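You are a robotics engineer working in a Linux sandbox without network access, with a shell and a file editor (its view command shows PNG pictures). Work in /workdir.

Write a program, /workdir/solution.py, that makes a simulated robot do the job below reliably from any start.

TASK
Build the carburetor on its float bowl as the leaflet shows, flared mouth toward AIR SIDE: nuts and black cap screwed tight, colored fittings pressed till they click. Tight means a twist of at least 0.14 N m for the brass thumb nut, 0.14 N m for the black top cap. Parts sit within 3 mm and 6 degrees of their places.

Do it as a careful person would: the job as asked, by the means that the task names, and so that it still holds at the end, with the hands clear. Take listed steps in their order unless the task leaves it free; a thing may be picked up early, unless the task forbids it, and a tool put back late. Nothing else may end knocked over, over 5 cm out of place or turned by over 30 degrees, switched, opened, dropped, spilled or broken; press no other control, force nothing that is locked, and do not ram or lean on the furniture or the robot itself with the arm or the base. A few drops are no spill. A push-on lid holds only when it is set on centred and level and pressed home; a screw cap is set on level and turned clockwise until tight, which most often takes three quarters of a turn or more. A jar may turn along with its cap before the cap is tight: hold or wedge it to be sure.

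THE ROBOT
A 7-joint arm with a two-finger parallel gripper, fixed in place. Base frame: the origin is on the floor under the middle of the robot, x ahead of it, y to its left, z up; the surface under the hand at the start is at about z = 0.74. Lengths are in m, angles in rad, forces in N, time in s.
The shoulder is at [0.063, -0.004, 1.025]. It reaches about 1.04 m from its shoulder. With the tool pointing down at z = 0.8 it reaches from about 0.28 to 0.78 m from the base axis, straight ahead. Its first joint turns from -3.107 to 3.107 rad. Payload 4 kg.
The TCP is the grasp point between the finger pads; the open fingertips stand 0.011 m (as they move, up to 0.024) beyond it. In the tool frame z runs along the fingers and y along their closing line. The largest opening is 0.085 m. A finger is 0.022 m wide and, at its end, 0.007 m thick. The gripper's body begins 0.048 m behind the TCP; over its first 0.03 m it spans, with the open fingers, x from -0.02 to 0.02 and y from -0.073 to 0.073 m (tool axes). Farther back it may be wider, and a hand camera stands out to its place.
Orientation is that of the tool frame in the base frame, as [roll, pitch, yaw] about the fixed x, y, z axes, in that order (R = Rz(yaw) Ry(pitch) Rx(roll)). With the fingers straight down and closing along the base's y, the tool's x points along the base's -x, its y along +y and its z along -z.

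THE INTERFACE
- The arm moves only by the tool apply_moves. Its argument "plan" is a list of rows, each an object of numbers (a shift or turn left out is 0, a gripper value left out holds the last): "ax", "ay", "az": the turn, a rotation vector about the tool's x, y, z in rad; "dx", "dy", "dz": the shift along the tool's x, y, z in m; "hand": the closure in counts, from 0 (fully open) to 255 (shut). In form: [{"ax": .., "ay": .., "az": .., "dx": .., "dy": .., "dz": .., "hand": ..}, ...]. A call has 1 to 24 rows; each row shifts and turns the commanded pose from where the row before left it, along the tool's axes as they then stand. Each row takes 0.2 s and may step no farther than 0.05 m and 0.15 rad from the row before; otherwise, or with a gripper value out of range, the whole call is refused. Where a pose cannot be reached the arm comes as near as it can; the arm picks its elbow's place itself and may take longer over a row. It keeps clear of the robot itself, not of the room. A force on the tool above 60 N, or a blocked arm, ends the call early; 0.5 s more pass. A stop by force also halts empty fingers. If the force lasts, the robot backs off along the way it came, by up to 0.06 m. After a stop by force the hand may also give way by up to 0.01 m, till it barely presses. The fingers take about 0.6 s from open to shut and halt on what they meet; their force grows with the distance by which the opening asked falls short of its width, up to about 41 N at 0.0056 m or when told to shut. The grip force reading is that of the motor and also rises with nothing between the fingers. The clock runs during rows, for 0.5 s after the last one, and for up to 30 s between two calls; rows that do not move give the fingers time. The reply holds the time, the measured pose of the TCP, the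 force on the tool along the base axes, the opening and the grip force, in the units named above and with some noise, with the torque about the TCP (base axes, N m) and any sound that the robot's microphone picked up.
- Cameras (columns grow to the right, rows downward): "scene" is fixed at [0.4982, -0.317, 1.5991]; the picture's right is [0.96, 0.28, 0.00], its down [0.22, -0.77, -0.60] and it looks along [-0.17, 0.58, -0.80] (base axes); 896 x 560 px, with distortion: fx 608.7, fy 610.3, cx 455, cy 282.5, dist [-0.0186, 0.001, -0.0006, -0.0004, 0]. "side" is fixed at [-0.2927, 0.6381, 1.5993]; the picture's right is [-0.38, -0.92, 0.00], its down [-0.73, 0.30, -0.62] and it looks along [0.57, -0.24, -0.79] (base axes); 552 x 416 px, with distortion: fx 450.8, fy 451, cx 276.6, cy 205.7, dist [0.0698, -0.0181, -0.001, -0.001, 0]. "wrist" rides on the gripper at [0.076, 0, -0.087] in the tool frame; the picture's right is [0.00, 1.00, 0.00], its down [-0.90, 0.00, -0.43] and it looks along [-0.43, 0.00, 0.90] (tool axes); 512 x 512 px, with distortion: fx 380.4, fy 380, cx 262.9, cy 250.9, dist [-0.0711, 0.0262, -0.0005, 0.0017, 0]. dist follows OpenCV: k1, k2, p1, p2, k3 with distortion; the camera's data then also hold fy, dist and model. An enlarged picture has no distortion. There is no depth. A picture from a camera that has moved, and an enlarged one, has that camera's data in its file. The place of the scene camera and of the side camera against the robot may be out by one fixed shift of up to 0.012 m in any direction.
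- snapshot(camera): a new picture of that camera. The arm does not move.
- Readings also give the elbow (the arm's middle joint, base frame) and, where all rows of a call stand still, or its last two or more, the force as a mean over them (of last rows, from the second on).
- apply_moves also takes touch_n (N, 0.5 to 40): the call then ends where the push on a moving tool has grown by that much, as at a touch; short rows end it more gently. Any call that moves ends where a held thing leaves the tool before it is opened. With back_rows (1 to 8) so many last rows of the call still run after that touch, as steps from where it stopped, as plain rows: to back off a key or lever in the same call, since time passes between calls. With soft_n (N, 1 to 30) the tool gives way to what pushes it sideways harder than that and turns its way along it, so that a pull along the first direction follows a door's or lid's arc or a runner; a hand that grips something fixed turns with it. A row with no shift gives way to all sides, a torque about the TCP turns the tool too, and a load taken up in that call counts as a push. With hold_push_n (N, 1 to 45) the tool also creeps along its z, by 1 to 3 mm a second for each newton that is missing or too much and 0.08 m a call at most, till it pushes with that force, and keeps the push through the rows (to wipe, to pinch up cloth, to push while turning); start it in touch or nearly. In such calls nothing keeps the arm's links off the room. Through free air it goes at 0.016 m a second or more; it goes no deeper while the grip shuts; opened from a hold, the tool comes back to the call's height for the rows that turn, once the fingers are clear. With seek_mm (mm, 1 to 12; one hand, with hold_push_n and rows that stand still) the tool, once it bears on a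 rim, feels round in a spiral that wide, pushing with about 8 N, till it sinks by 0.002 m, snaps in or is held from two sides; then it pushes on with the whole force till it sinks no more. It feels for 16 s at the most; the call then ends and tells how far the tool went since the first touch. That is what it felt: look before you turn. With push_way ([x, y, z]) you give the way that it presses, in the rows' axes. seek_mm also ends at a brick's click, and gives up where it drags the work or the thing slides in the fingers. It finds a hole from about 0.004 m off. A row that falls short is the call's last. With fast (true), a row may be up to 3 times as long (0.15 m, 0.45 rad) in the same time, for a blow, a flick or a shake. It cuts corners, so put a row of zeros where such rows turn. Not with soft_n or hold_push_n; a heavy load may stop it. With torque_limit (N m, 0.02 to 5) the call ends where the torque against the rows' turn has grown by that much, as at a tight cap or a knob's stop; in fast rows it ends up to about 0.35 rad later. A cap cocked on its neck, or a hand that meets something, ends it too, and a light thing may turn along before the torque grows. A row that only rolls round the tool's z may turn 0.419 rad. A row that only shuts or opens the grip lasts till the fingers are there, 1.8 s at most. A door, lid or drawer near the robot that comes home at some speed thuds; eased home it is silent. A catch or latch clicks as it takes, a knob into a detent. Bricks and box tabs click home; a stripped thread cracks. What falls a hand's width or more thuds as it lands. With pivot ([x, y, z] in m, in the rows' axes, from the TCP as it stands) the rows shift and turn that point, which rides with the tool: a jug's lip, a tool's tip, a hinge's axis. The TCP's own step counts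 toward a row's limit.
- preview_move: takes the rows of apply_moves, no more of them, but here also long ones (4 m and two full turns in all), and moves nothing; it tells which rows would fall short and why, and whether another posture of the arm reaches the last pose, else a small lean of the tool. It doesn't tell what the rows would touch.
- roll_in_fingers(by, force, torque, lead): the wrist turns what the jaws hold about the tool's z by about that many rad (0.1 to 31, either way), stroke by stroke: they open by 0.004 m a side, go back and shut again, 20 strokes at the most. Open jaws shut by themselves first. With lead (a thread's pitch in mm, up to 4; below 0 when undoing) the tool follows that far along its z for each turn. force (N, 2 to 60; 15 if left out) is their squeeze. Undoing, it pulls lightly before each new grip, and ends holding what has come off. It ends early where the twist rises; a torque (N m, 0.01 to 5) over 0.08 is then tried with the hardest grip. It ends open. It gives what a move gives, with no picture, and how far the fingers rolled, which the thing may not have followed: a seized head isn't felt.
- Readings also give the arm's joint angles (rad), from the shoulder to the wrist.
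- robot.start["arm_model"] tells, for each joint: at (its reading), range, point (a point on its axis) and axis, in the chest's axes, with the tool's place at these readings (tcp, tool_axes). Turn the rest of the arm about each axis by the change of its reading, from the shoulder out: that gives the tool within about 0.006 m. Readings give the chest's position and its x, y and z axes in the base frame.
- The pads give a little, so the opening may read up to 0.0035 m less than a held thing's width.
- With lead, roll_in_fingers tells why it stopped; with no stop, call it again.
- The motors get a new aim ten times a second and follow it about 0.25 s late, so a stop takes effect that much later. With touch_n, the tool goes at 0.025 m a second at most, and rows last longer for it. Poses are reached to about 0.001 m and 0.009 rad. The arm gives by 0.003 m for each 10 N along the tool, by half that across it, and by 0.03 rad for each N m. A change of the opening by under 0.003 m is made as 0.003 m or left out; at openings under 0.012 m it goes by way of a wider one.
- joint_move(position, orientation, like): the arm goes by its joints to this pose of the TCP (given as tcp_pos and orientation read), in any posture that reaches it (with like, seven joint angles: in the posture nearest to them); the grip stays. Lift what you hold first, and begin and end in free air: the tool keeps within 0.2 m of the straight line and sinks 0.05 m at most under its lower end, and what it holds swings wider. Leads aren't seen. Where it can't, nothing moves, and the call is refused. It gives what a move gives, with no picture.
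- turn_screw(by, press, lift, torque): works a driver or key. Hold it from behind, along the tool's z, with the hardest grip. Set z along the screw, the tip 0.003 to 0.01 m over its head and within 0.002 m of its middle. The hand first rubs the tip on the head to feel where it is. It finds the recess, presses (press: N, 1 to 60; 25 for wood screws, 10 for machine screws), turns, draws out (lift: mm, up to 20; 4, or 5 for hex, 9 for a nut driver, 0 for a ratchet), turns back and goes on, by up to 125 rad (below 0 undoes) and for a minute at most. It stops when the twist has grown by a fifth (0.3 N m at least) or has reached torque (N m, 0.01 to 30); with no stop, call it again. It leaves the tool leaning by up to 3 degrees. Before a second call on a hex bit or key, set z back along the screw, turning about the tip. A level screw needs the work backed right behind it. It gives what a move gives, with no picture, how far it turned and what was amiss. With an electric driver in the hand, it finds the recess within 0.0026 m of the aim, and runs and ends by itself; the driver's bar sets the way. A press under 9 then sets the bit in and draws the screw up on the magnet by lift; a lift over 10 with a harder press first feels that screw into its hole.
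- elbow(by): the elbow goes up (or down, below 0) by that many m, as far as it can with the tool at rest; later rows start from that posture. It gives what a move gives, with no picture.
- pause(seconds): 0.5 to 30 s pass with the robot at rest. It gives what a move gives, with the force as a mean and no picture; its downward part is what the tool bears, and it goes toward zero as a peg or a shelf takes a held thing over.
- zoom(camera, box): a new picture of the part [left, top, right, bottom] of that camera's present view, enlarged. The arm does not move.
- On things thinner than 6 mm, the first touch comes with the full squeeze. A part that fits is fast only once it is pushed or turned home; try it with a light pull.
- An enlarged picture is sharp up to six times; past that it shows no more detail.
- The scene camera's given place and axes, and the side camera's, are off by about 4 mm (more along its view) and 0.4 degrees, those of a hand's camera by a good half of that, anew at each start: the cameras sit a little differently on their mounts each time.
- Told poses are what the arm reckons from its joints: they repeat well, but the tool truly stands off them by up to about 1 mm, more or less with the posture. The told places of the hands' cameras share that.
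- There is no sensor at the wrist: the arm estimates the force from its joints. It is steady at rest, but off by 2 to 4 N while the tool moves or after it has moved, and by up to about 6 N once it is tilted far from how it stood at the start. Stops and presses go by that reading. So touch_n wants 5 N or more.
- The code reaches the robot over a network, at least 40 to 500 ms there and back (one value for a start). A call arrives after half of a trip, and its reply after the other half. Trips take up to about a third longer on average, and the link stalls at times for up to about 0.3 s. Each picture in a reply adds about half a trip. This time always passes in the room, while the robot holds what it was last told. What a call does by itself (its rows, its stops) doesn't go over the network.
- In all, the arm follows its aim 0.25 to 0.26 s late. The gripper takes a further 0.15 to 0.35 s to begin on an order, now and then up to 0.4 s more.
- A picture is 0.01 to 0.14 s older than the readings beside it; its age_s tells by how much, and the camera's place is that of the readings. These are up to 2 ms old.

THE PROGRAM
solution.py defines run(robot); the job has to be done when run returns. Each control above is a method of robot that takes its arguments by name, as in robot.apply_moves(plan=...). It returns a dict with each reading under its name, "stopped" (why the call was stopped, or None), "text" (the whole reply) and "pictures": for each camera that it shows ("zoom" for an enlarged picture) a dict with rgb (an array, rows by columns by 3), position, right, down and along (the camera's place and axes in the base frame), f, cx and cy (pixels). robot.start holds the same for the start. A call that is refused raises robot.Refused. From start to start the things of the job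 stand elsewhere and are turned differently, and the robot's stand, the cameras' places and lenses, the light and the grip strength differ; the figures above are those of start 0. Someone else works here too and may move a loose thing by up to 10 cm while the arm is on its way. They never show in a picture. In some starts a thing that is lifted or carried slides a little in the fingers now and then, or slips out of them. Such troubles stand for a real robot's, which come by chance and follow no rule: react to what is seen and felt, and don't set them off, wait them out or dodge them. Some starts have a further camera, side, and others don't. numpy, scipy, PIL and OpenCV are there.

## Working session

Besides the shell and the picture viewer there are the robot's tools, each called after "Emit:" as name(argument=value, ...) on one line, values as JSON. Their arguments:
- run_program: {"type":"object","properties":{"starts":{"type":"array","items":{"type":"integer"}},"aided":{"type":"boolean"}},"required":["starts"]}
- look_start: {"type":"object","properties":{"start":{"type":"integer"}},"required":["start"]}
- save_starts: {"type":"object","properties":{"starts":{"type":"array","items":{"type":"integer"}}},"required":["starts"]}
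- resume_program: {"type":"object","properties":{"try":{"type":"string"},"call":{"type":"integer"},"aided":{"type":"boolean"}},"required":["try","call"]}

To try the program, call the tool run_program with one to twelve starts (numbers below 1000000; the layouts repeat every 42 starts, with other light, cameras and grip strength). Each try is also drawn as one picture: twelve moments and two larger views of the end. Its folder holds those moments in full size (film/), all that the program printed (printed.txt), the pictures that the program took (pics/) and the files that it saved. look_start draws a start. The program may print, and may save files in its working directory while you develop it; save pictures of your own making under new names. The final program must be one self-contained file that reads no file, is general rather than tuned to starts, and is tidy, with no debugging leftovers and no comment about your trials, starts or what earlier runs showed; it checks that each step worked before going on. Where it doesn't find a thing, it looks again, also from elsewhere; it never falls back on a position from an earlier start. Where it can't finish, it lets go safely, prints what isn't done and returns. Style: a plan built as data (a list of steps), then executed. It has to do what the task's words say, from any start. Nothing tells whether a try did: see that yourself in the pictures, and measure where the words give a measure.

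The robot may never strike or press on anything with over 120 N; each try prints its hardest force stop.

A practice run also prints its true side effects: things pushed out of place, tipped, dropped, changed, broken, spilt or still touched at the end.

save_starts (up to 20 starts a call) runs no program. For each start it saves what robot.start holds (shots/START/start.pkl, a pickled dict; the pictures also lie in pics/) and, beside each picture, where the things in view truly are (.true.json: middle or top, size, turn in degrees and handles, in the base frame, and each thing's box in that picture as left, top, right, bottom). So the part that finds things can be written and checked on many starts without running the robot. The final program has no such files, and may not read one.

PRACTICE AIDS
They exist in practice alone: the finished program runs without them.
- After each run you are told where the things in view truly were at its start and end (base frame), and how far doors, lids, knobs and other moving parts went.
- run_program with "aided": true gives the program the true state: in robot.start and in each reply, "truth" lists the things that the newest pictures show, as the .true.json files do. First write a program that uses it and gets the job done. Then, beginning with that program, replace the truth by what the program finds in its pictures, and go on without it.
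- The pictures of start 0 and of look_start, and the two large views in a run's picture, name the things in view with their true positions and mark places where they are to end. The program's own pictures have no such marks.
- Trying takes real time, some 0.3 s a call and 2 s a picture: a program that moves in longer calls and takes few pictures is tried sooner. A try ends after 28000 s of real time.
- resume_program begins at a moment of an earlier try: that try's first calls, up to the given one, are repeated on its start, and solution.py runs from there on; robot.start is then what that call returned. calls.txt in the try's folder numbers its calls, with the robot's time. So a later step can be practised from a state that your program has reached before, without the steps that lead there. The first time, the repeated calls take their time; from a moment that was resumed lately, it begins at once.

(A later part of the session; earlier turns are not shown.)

```bash
cd /workdir && grep "^# twist\|^==" runs/061_start201/log.txt | cut -c1-90 | awk '{ if ($1=="==") printf "\n%s %s: ", $1,$2; else printf "%s ", $3 }'; echo; sed -n '/^== 12/,/^== 13/p' runs/061_start121/log.txt | cut -c1-150 | tail -75
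```

```text
== 0: 
== 1: 
== 2: 
== 3: 
== 4: -0.03 0.02 -0.02 0.05 0.16 -0.05 0.05 0.13 0.15 0.07 0.06 0.12 0.17 0.15 0.22 0.12 
== 5: 0.19 0.07 -0.04 0.16 0.05 0.16 0.02 0.18 0.08 -0.04 0.16 0.05 0.21 0.06 -0.05 0.14 0.16 0.23 0.02 0.03 0.00 0.18 0.22 0.09 -0.06 -0.02 0.10 0.16 0.05 -0.04 
== 6: 
== 7: 
== 8: 
== 9: 
== 10: 
== 11: 
== 12: 0.02 0.53 0.49 0.30 0.26 0.27 
== 13: 
  933 apply {'n': 1, 'hand': 90} z=159.7 F=[0.6 0.6 0.7] tz=0.130 w=54.8 g=0  
  934 apply {'n': 14} z=160.1 F=[-0.9  2.1  1.1] tz=-0.090 w=54.8 g=0  
  935 apply {'n': 1, 'hand': 118} z=161.1 F=[-1.4 -3.4  3.1] tz=-0.040 w=47.6 g=17  
  936 apply {'torque_limit': 0.4, 'n': 19} z=159.4 F=[ 0.2 -3.3  3. ] tz=-0.050 w=47.6 g=18  
  937 apply {'n': 1, 'hand': 90} z=159.4 F=[0.4 1.8 1.9] tz=-0.080 w=54.8 g=0  
  938 apply {'n': 14} z=158.6 F=[-0.7  1.7  0. ] tz=0.040 w=54.8 g=0  
  939 apply {'n': 1, 'hand': 118} z=159.1 F=[-1.4 -0.7  2.1] tz=-0.060 w=48.1 g=17  
  940 apply {'torque_limit': 0.4, 'n': 18} z=157.5 F=[ 0.3 -2.8  2.3] tz=-0.050 w=48.1 g=18  
  941 apply {'n': 1} z=157.4 F=[-0.4 -4.4  2.4] tz=0.100 w=48.1 g=18  
  942 apply {'n': 1} z=157.4 F=[-1.7 -4.4  4.2] tz=0.040 w=48.1 g=18  
  943 apply {'n': 1} z=157.4 F=[-1.2 -4.9  2.9] tz=-0.070 w=48.1 g=18  
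  944 apply {'n': 1, 'hand': 90} z=157.5 F=[-1.2  1.1  1.4] tz=-0.100 w=55.1 g=0  
  945 apply {'n': 1} z=156.4 F=[0.3 0.8 2.7] tz=-0.110 w=55.1 g=0  
  946 apply {'n': 1} z=156.7 F=[-0.3  0.4  0.1] tz=-0.110 w=55.1 g=0  
  947 apply {'n': 1} z=156.5 F=[-0.9  0.7  1.3] tz=-0.100 w=55.1 g=0  
# twist 0.13 [ 10.   4.  -7. -11. -11. -10.]
  948 apply {'n': 14} z=157.7 F=[0.3 1.4 0.7] tz=0.080 w=55.1 g=0  
  949 apply {'n': 1, 'hand': 118} z=157.3 F=[-1.1  0.9  1.4] tz=0.090 w=47.6 g=17  
  950 apply {'torque_limit': 0.4, 'n': 18} z=157.7 F=[3.7 2.7 0.9] tz=0.350 w=47.6 g=19  
  951 apply {'n': 1} z=157.7 F=[1.9 3.  0.3] tz=0.120 w=48.1 g=20  
  952 apply {'n': 1} z=157.9 F=[2.5 2.6 1.4] tz=0.270 w=47.6 g=19  
  953 apply {'n': 1} z=157.6 F=[3.3 1.8 1.4] tz=0.170 w=47.6 g=19  
  954 apply {'n': 1, 'hand': 90} z=156.9 F=[-0.8  2.4  0.6] tz=-0.130 w=54.8 g=0  
  955 apply {'n': 1} z=156.9 F=[0.1 1.6 1.7] tz=-0.150 w=54.8 g=0  
  956 apply {'n': 1} z=156.7 F=[-1.1  2.2  1.3] tz=-0.160 w=54.8 g=0  
  957 apply {'n': 1} z=156.6 F=[-0.9  1.5  0.5] tz=-0.090 w=54.8 g=0  
# twist 0.32 [ 12.  27.  17. -15. -16.  -9.]
  958 apply {'n': 14} z=156.3 F=[-1.6  1.2  0.8] tz=-0.020 w=54.8 g=0  
  959 apply {'n': 1, 'hand': 118} z=158.1 F=[-3.1 -3.5  3.3] tz=-0.050 w=48.1 g=17  
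  960 apply {'torque_limit': 0.4, 'n': 18} z=156.8 F=[-3.2 -2.7  1.3] tz=-0.330 w=47.6 g=17 stopped in row 3: the torque grew by the amount asked 
  961 apply {'n': 1} z=156.8 F=[-2.2  0.1  1. ] tz=0.200 w=47.6 g=17  
  962 apply {'n': 1} z=156.8 F=[-3.7 -1.5  1.1] tz=0.260 w=47.6 g=16  
  963 apply {'n': 1} z=156.9 F=[-3.2  2.6 -1.4] tz=0.330 w=48.1 g=16  
  964 apply {'n': 1, 'hand': 90} z=157.7 F=[0.  0.1 1.5] tz=0.030 w=54.8 g=0  
  965 apply {'n': 1} z=157.6 F=[0.3 1.9 2.9] tz=0.040 w=54.8 g=0  
  966 apply {'n': 1} z=157.6 F=[-0.2  2.4  2.2] tz=0.090 w=54.8 g=0  
  967 apply {'n': 1} z=157.7 F=[-0.9  2.3  2.4] tz=0.060 w=54.8 g=0  
# twist 0.20 [20. 26. 33.  4.  9.  6.]
  968 apply {'n': 3} z=157.8 F=[-1.2  1.9  0.5] tz=0.090 w=54.8 g=0  
  969 apply {'n': 1, 'hand': 118} z=157.7 F=[-2.1  0.   2.1] tz=0.040 w=48.1 g=17  
  970 apply {'torque_limit': 0.4, 'n': 18} z=157.9 F=[-0.7  0.6  0.7] tz=-0.190 w=47.6 g=18 stopped in row 15: the torque grew by the amount asked 
  971 apply {'n': 1} z=158.1 F=[ 0.  -0.2  2.1] tz=0.040 w=47.6 g=18  
  972 apply {'n': 1} z=158.3 F=[ 0.7 -0.4  0.3] tz=0.230 w=47.6 g=17  
  973 apply {'n': 1} z=158.0 F=[-2.1  1.   2.5] tz=0.370 w=47.6 g=16  
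  974 apply {'n': 1, 'hand': 90} z=157.7 F=[-1.5  0.8  1.7] tz=0.020 w=54.8 g=0  
  975 apply {'n': 1} z=157.6 F=[-0.2  0.9  2.3] tz=0.010 w=54.8 g=0  
  976 apply {'n': 1} z=157.6 F=[-1.   1.4  1.5] tz=-0.020 w=54.8 g=0  
  977 apply {'n': 1} z=157.5 F=[-1.2  1.2  1.8] tz=-0.090 w=54.8 g=0  
# twist 0.25 [ 4. 23. 37.  1. -2. -9.]
  978 apply {'n': 12} z=157.1 F=[-1.2  2.   0.8] tz=0.000 w=54.8 g=0  
  979 apply {'n': 1, 'hand': 118} z=157.3 F=[-3.7 -0.2  1.5] tz=-0.040 w=48.1 g=17  
  980 apply {'torque_limit': 0.4, 'n': 18} z=156.7 F=[-0.2 -1.5  0.1] tz=-0.340 w=47.6 g=17 stopped in row 7: the torque grew by the amount asked 
  981 apply {'n': 1} z=156.7 F=[ 0.8 -1.7  2.1] tz=0.090 w=47.6 g=17  
  982 apply {'n': 1} z=156.4 F=[ 0.4 -0.7  2.3] tz=0.230 w=47.6 g=17  
  983 apply {'n': 1} z=156.5 F=[1.6 0.9 1.2] tz=0.250 w=48.1 g=17  
  984 apply {'n': 1, 'hand': 90} z=156.5 F=[-0.5  1.8  0.4] tz=-0.030 w=54.8 g=0  
  985 apply {'n': 1} z=156.0 F=[-1.2  2.2  0.2] tz=0.000 w=54.8 g=0  
  986 apply {'n': 1} z=156.1 F=[-1.2  2.2  0.1] tz=0.060 w=54.8 g=0  
  987 apply {'n': 1} z=156.1 F=[ 0.3  2.6 -0.5] tz=0.050 w=54.8 g=0  
# twist 0.15 [ 9. 23. 25.  0.  6.  5.]
  988 apply {'n': 5} z=157.0 F=[-0.2  2.4  0.9] tz=0.040 w=54.8 g=0  
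  989 apply {'n': 1, 'hand': 118} z=157.2 F=[-0.4 -1.6  2.4] tz=-0.110 w=48.1 g=16  
  990 apply {'torque_limit': 0.4, 'n': 18} z=155.7 F=[-1.6  0.2  1.1] tz=-0.220 w=48.1 g=5 stopped in row 4: the torque grew by the amount asked 
  991 apply {'n': 1} z=155.6 F=[-1.6  2.5  1.6] tz=0.240 w=47.6 g=18  
  992 apply {'n': 1} z=155.5 F=[-0.3  1.4  0.8] tz=0.390 w=47.6 g=19  
  993 apply {'n': 1} z=155.4 F=[-1.1  1.   0.7] tz=0.270 w=48.1 g=20  
  994 apply {'n': 1, 'hand': 90} z=155.5 F=[-1.8  1.8  1.2] tz=-0.060 w=55.1 g=0  
  995 apply {'n': 1} z=155.4 F=[-1.7  1.3  0.6] tz=-0.100 w=55.1 g=0  
  996 apply {'n': 1} z=155.5 F=[-2.7  2.   0.1] tz=-0.140 w=55.1 g=0  
  997 apply {'n': 1} z=155.6 F=[-0.8  1.7  1.9] tz=-0.050 w=55.1 g=0  
# twist 0.40 [ 24.  39.  27. -10. -14.  -5.]
  998 apply {'n': 1, 'hand': 87} z=155.6 F=[-0.8  1.4  2.3] tz=-0.040 w=55.1 g=0  
  999 apply {'n': 6} z=201.1 F=[-0.1  1.7 -0.4] tz=-0.060 w=55.1 g=0  
# check 0.91 [-0.2 -0.1  1.  -0.3  0.5 -0. ]
== 13 red boot on the cap call 1000 cpu 171 wall 2175
```

```bash
cd /workdir && sed -n 1050,1116p runs/061_start201/log.txt | cut -c1-150; sed -n '/^== 12/,/^== 13/p' runs/061_start201/log.txt | cut -c1-150 | head -50
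```

```text
  959 apply {'n': 1, 'hand': 255} z=99.5 F=[ 0.8 -3.1  2. ] tz=0.110 w=21.8 g=21  
  960 apply {'torque_limit': 0.4, 'n': 5} z=98.9 F=[ 0.2 -2.6  1.1] tz=0.210 w=21.8 g=21  
  961 apply {'n': 1} z=99.1 F=[ 0.4 -1.7  1.4] tz=0.190 w=21.8 g=20  
  962 apply {'n': 1} z=99.1 F=[ 0.3 -1.3  1.1] tz=0.320 w=21.5 g=21  
  963 apply {'n': 1} z=99.1 F=[1.3 0.2 1.1] tz=0.300 w=21.5 g=21  
  964 apply {'n': 1, 'hand': 170} z=99.2 F=[0.8 0.5 0.9] tz=0.170 w=28.1 g=0  
  965 apply {'n': 1} z=99.0 F=[ 1.7 -0.3  1.8] tz=0.130 w=28.1 g=0  
  966 apply {'n': 1} z=99.1 F=[ 0.9 -0.1  2.4] tz=0.100 w=28.1 g=0  
  967 apply {'n': 1} z=99.2 F=[-0.1 -0.1  0.6] tz=0.100 w=28.1 g=0  
# twist 0.16 [19. 32. 30. 13. 10. 10.]
  968 apply {'n': 5} z=99.5 F=[ 1.5 -2.1  0.9] tz=0.030 w=28.1 g=0  
  969 apply {'n': 1, 'hand': 255} z=99.6 F=[ 0.4 -2.8  1.3] tz=0.090 w=21.8 g=21  
  970 apply {'torque_limit': 0.4, 'n': 5} z=98.7 F=[-0.6 -0.9  0.9] tz=0.250 w=21.8 g=20  
  971 apply {'n': 1} z=98.8 F=[ 1.  -1.9  1.3] tz=0.070 w=21.8 g=21  
  972 apply {'n': 1} z=98.6 F=[-0.9 -3.6  0.7] tz=0.180 w=21.5 g=21  
  973 apply {'n': 1} z=98.7 F=[ 1.  -4.4  1.3] tz=0.300 w=21.5 g=21  
  974 apply {'n': 1, 'hand': 170} z=99.5 F=[ 0.7 -0.6  2.1] tz=0.090 w=28.1 g=0  
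  975 apply {'n': 1} z=99.7 F=[ 0.4 -0.9  1.2] tz=0.160 w=28.1 g=0  
  976 apply {'n': 1} z=99.9 F=[ 0.9 -0.9  1.5] tz=0.170 w=28.1 g=0  
  977 apply {'n': 1} z=99.1 F=[ 0.8 -1.   1.5] tz=0.080 w=28.1 g=0  
# twist 0.05 [ 7. 18. 30. 16. 17.  8.]
  978 apply {'n': 5} z=99.0 F=[ 1.6 -0.9  0.1] tz=0.170 w=28.1 g=0  
  979 apply {'n': 1, 'hand': 255} z=100.3 F=[ 1.8 -1.   0.5] tz=0.180 w=21.8 g=20  
  980 apply {'torque_limit': 0.4, 'n': 5} z=99.1 F=[ 1.4 -0.9  1.5] tz=0.370 w=21.8 g=20  
  981 apply {'n': 1} z=99.1 F=[ 0.1 -2.1 -0.3] tz=0.100 w=21.8 g=21  
  982 apply {'n': 1} z=99.2 F=[-0.7 -1.2  0.4] tz=0.000 w=21.5 g=20  
  983 apply {'n': 1} z=99.2 F=[-1.2 -1.4  0. ] tz=0.300 w=21.5 g=21  
  984 apply {'n': 1, 'hand': 170} z=99.2 F=[-1.3 -1.4 -0.4] tz=0.100 w=28.1 g=0  
  985 apply {'n': 1} z=99.2 F=[-0.7 -1.5 -0.1] tz=0.150 w=28.1 g=0  
  986 apply {'n': 1} z=99.2 F=[-0.9 -2.3  0.3] tz=0.210 w=28.1 g=0  
  987 apply {'n': 1} z=99.1 F=[-1.1 -0.6  1.4] tz=0.150 w=28.1 g=0  
# twist -0.04 [10.  0. 30. 15. 21. 15.]
  988 apply {'n': 2} z=119.5 F=[-1.2 -0.3 -2.1] tz=0.000 w=28.1 g=0  
  989 apply {'n': 1, 'hand': 210} z=119.2 F=[-1.3 -0.1 -2.1] tz=-0.020 w=14.8 g=0  
  990 apply {'n': 5} z=116.9 F=[-0.1  0.1 -0.8] tz=0.070 w=15.2 g=0  
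  991 apply {'n': 2} z=114.5 F=[ 1.8 -2.   9.3] tz=0.140 w=15.2 g=1  
  992 apply {'n': 2} z=114.4 F=[ 0.9 -3.3 14.7] tz=0.120 w=15.6 g=1  
  993 apply {'n': 2} z=114.4 F=[-0.6 -3.5 19.8] tz=0.130 w=16.0 g=1  
  994 apply {'n': 2} z=114.4 F=[-1.1 -4.5 24.7] tz=0.100 w=16.0 g=2  
# bearing [-1.1 -4.5 24.7] 16.00 [-0.4  1.7  1.6]
  995 apply {'n': 7} z=114.3 F=[ -2.3 -10.9  26.2] tz=0.360 w=16.8 g=3  
# borne [ -2.3 -10.9  26.2] 16.80 [ 2.5 -3.1  1.5]
  996 apply {'n': 2} z=118.8 F=[-1.9  0.3 -0.5] tz=0.030 w=15.2 g=0 stopped in row 2: the held thing left the tool 
  997 apply {'n': 1, 'hand': 210} z=118.6 F=[-1.9  0.6  0.4] tz=-0.020 w=15.2 g=0  
  998 apply {'n': 5} z=116.1 F=[ 0.4 -0.6  2.1] tz=0.080 w=15.2 g=0  
  999 apply {'n': 2} z=114.2 F=[ 0.1 -2.4 12.1] tz=0.120 w=15.2 g=1  
  1000 apply {'n': 2} z=114.1 F=[-0.5 -3.4 16.7] tz=0.120 w=16.0 g=2  
  1001 apply {'n': 2} z=114.0 F=[-1.4 -4.8 21.7] tz=0.110 w=16.4 g=2  
  1002 apply {'n': 2} z=113.9 F=[-1.9 -5.4 25. ] tz=0.120 w=16.8 g=3  
# bearing [-1.9 -5.4 25. ] 16.80 [1.2 0.1 1.1]
  1003 apply {'n': 7} z=114.4 F=[0.  0.1 3.8] tz=0.160 w=14.8 g=0 stopped in row 4: the held thing left the tool 
# borne [0.  0.1 3.8] 14.80 [ 4.7 -2.   1.6]
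  1004 apply {'n': 1} z=117.8 F=[ 1.  -1.8 -0.3] tz=-0.010 w=15.2 g=0  
  1005 apply {'n': 1, 'hand': 210} z=118.1 F=[ 1.1 -1.8 -0.5] tz=-0.010 w=15.2 g=0  
  1006 apply {'n': 3} z=117.0 F=[ 1.6 -1.9  0.6] tz=0.000 w=15.2 g=0  
  1007 apply {'n': 2} z=114.2 F=[ 0.4 -3.   9.1] tz=0.010 w=15.2 g=1  
  1008 apply {'n': 2} z=114.1 F=[-0.6 -4.3 14. ] tz=0.020 w=15.6 g=1  
  1009 apply {'n': 2} z=114.1 F=[-1.8 -4.4 18.9] tz=-0.020 w=15.6 g=1  
  1010 apply {'n': 2} z=114.1 F=[-0.8 -4.2 23.3] tz=0.020 w=15.6 g=1  
# bearing [-0.8 -4.2 23.3] 15.60 [0.3 1.  1.3]
  1011 apply {'n': 7} z=114.5 F=[ -0.4 -14.   23.9] tz=0.290 w=16.0 g=2  
# borne [ -0.4 -14.   23.9] 16.00 [ 3.4 -5.2  1.7]
  1012 apply {'n': 2} z=118.7 F=[-1.6 -0.7  1.2] tz=0.120 w=15.2 g=0  
# bear_round True
  1013 apply {'n': 1, 'hand': 167} z=120.0 F=[-0.5 -1.   0.5] tz=0.080 w=29.3 g=0  
  1014 apply {'n': 6} z=164.3 F=[-0.4 -0.6 -0.7] tz=-0.080 w=29.3 g=0  
# check 0.99 [-0.3 -0.8  1.6  0.1 -0.1  0. ]
== 12 black cap on the tower call 1255 cpu 170 wall 2336
  1256 joint {} z=120.0 F=[ 1.  -0.3  0.6] tz=0.040 w=28.9 g=0  
  1258 joint {} z=114.4 F=[-0.2 -0.7  2.1] tz=0.020 w=28.9 g=0  
# examine black top cap [(0.84, 0.97, 1.0), (0.84, 0.97, 1.0), (0.15, 0.21, 0.0), (0.09, 0.16, 0.0)] 0.84 0.97
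# grasp (0, 0, 13.0, 0, 0) 0
  1260 apply {'n': 1, 'hand': 78} z=114.4 F=[-0.1 -0.7  2.1] tz=0.030 w=58.9 g=0  
  1261 joint {} z=97.7 F=[ 0.2 -0.9 -0.2] tz=0.190 w=58.9 g=0  
# confirm 0.96 [-0.1 -0.   0. ]
  1263 apply {'n': 2} z=72.3 F=[ 0.4 -2.2  1.2] tz=0.140 w=58.9 g=0  
  1264 apply {'touch_n': 6, 'n': 14} z=33.0 F=[ 1.5 -1.4  3.4] tz=0.260 w=58.9 g=0  
# confirm 0.94 [ 0.4  0.2 -0. ]
# off [-0.1 -0.4 -0.2]
  1266 apply {'n': 1, 'hand': 118} z=33.4 F=[ 1.5 -1.6  4. ] tz=0.240 w=48.0 g=4  
  1267 apply {'n': 1, 'hand': 129} z=33.5 F=[ 1.2 -1.6  3.9] tz=0.260 w=48.0 g=18  
  1268 apply {'n': 2} z=43.3 F=[-0.7 -0.2 -0.3] tz=-0.070 w=48.0 g=19  
  1269 apply {'n': 6} z=77.8 F=[-1.1 -0.5 -0.4] tz=0.000 w=48.0 g=20  
# hold 0.99 [ 0.   0.4  0.3  0.3 -0.1  0. ]
  1271 joint {} z=194.3 F=[-1.3  0.8 -0.8] tz=0.050 w=48.0 g=20  
  1272 joint {} z=194.1 F=[-0.7 -0.2  0.9] tz=0.010 w=48.0 g=19  
  1273 joint {} z=182.8 F=[-0.7 -0.9  1.1] tz=0.260 w=48.0 g=19  
# hold 0.98 [-0.1  0.4  0.3  0.2  0.3 -0. ]
# onto [0.  0.4 0. ]
  1275 apply {'n': 3} z=171.3 F=[ 1.9 -1.4  2.6] tz=0.230 w=48.0 g=19  
# hold 0.98 [-0.1  0.4  0.2  0.2  0.3 -0. ]
# onto [-0.2  0.3 -0. ]
  1277 apply {'n': 1} z=170.3 F=[ 1.3 -1.   0.4] tz=0.190 w=48.0 g=19  
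  1278 apply {'touch_n': 6, 'n': 10} z=162.6 F=[-1.1 -0.8  2.3] tz=0.170 w=48.0 g=19 stopped in row 9: TOUCH 
# over 5.05
  1279 apply {'torque_limit': 0.4, 'n': 24} z=161.3 F=[-0.4 -2.6  3. ] tz=0.180 w=48.0 g=20  
  1280 apply {'torque_limit': 0.4, 'n': 14} z=160.9 F=[ 0.  -4.8  3.5] tz=0.270 w=48.0 g=19  
  1281 apply {'n': 1, 'hand': 90} z=160.9 F=[ 0.8 -1.7 -0.6] tz=0.240 w=55.0 g=0  
  1282 apply {'n': 14} z=160.7 F=[ 0.7 -1.1  1.1] tz=0.020 w=55.0 g=0  
  1283 apply {'n': 1, 'hand': 118} z=160.7 F=[ 1.3 -3.7  1.1] tz=0.080 w=47.6 g=3  
  1284 apply {'n': 1, 'hand': 129} z=160.8 F=[ 1.5 -4.1  0.9] tz=0.100 w=47.6 g=20  
  1285 apply {'torque_limit': 0.4, 'n': 19} z=159.6 F=[ 1.9 -3.9  2.2] tz=0.110 w=47.6 g=20  
  1286 apply {'n': 1, 'hand': 90} z=158.8 F=[ 0.2 -2.7  0.2] tz=0.060 w=55.0 g=0  
  1287 apply {'n': 14} z=158.7 F=[ 0.7 -0.7  1.9] tz=0.140 w=55.0 g=0  
  1288 apply {'n': 1, 'hand': 118} z=158.9 F=[ 0.  -3.6  3.4] tz=0.110 w=48.0 g=4  
  1289 apply {'n': 1, 'hand': 129} z=159.1 F=[-0.6 -3.9  2.8] tz=0.040 w=48.0 g=20  
  1290 apply {'torque_limit': 0.4, 'n': 18} z=158.2 F=[-0.6 -3.9  2.1] tz=0.120 w=48.0 g=19  
  1291 apply {'n': 1} z=158.2 F=[ 0.1 -2.4  4.3] tz=0.170 w=48.0 g=19  
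  1292 apply {'n': 1} z=158.1 F=[ 1.1 -4.5  3.5] tz=0.100 w=48.0 g=19  
  1293 apply {'n': 1} z=158.1 F=[ 0.9 -3.8  3.7] tz=0.180 w=48.0 g=20  
  1294 apply {'n': 1, 'hand': 90} z=157.1 F=[ 1.1 -1.4  1.5] tz=0.160 w=55.4 g=0  
  1295 apply {'n': 1} z=157.5 F=[ 0.7 -1.8  2.6] tz=0.140 w=55.4 g=0  
  1296 apply {'n': 1} z=157.3 F=[ 1.2 -2.1  3. ] tz=0.150 w=55.4 g=0  
  1297 apply {'n': 1} z=157.2 F=[ 1.4 -2.1  2.1] tz=0.090 w=55.4 g=0  
# twist 0.02 [17. 10. 18. 14. 15.  9.]
  1298 apply {'n': 14} z=157.0 F=[-0.8  1.2  0.6] tz=0.260 w=55.4 g=0  
  1299 apply {'n': 1, 'hand': 118} z=158.1 F=[-0.5 -1.9  2. ] tz=0.080 w=47.6 g=3  
```

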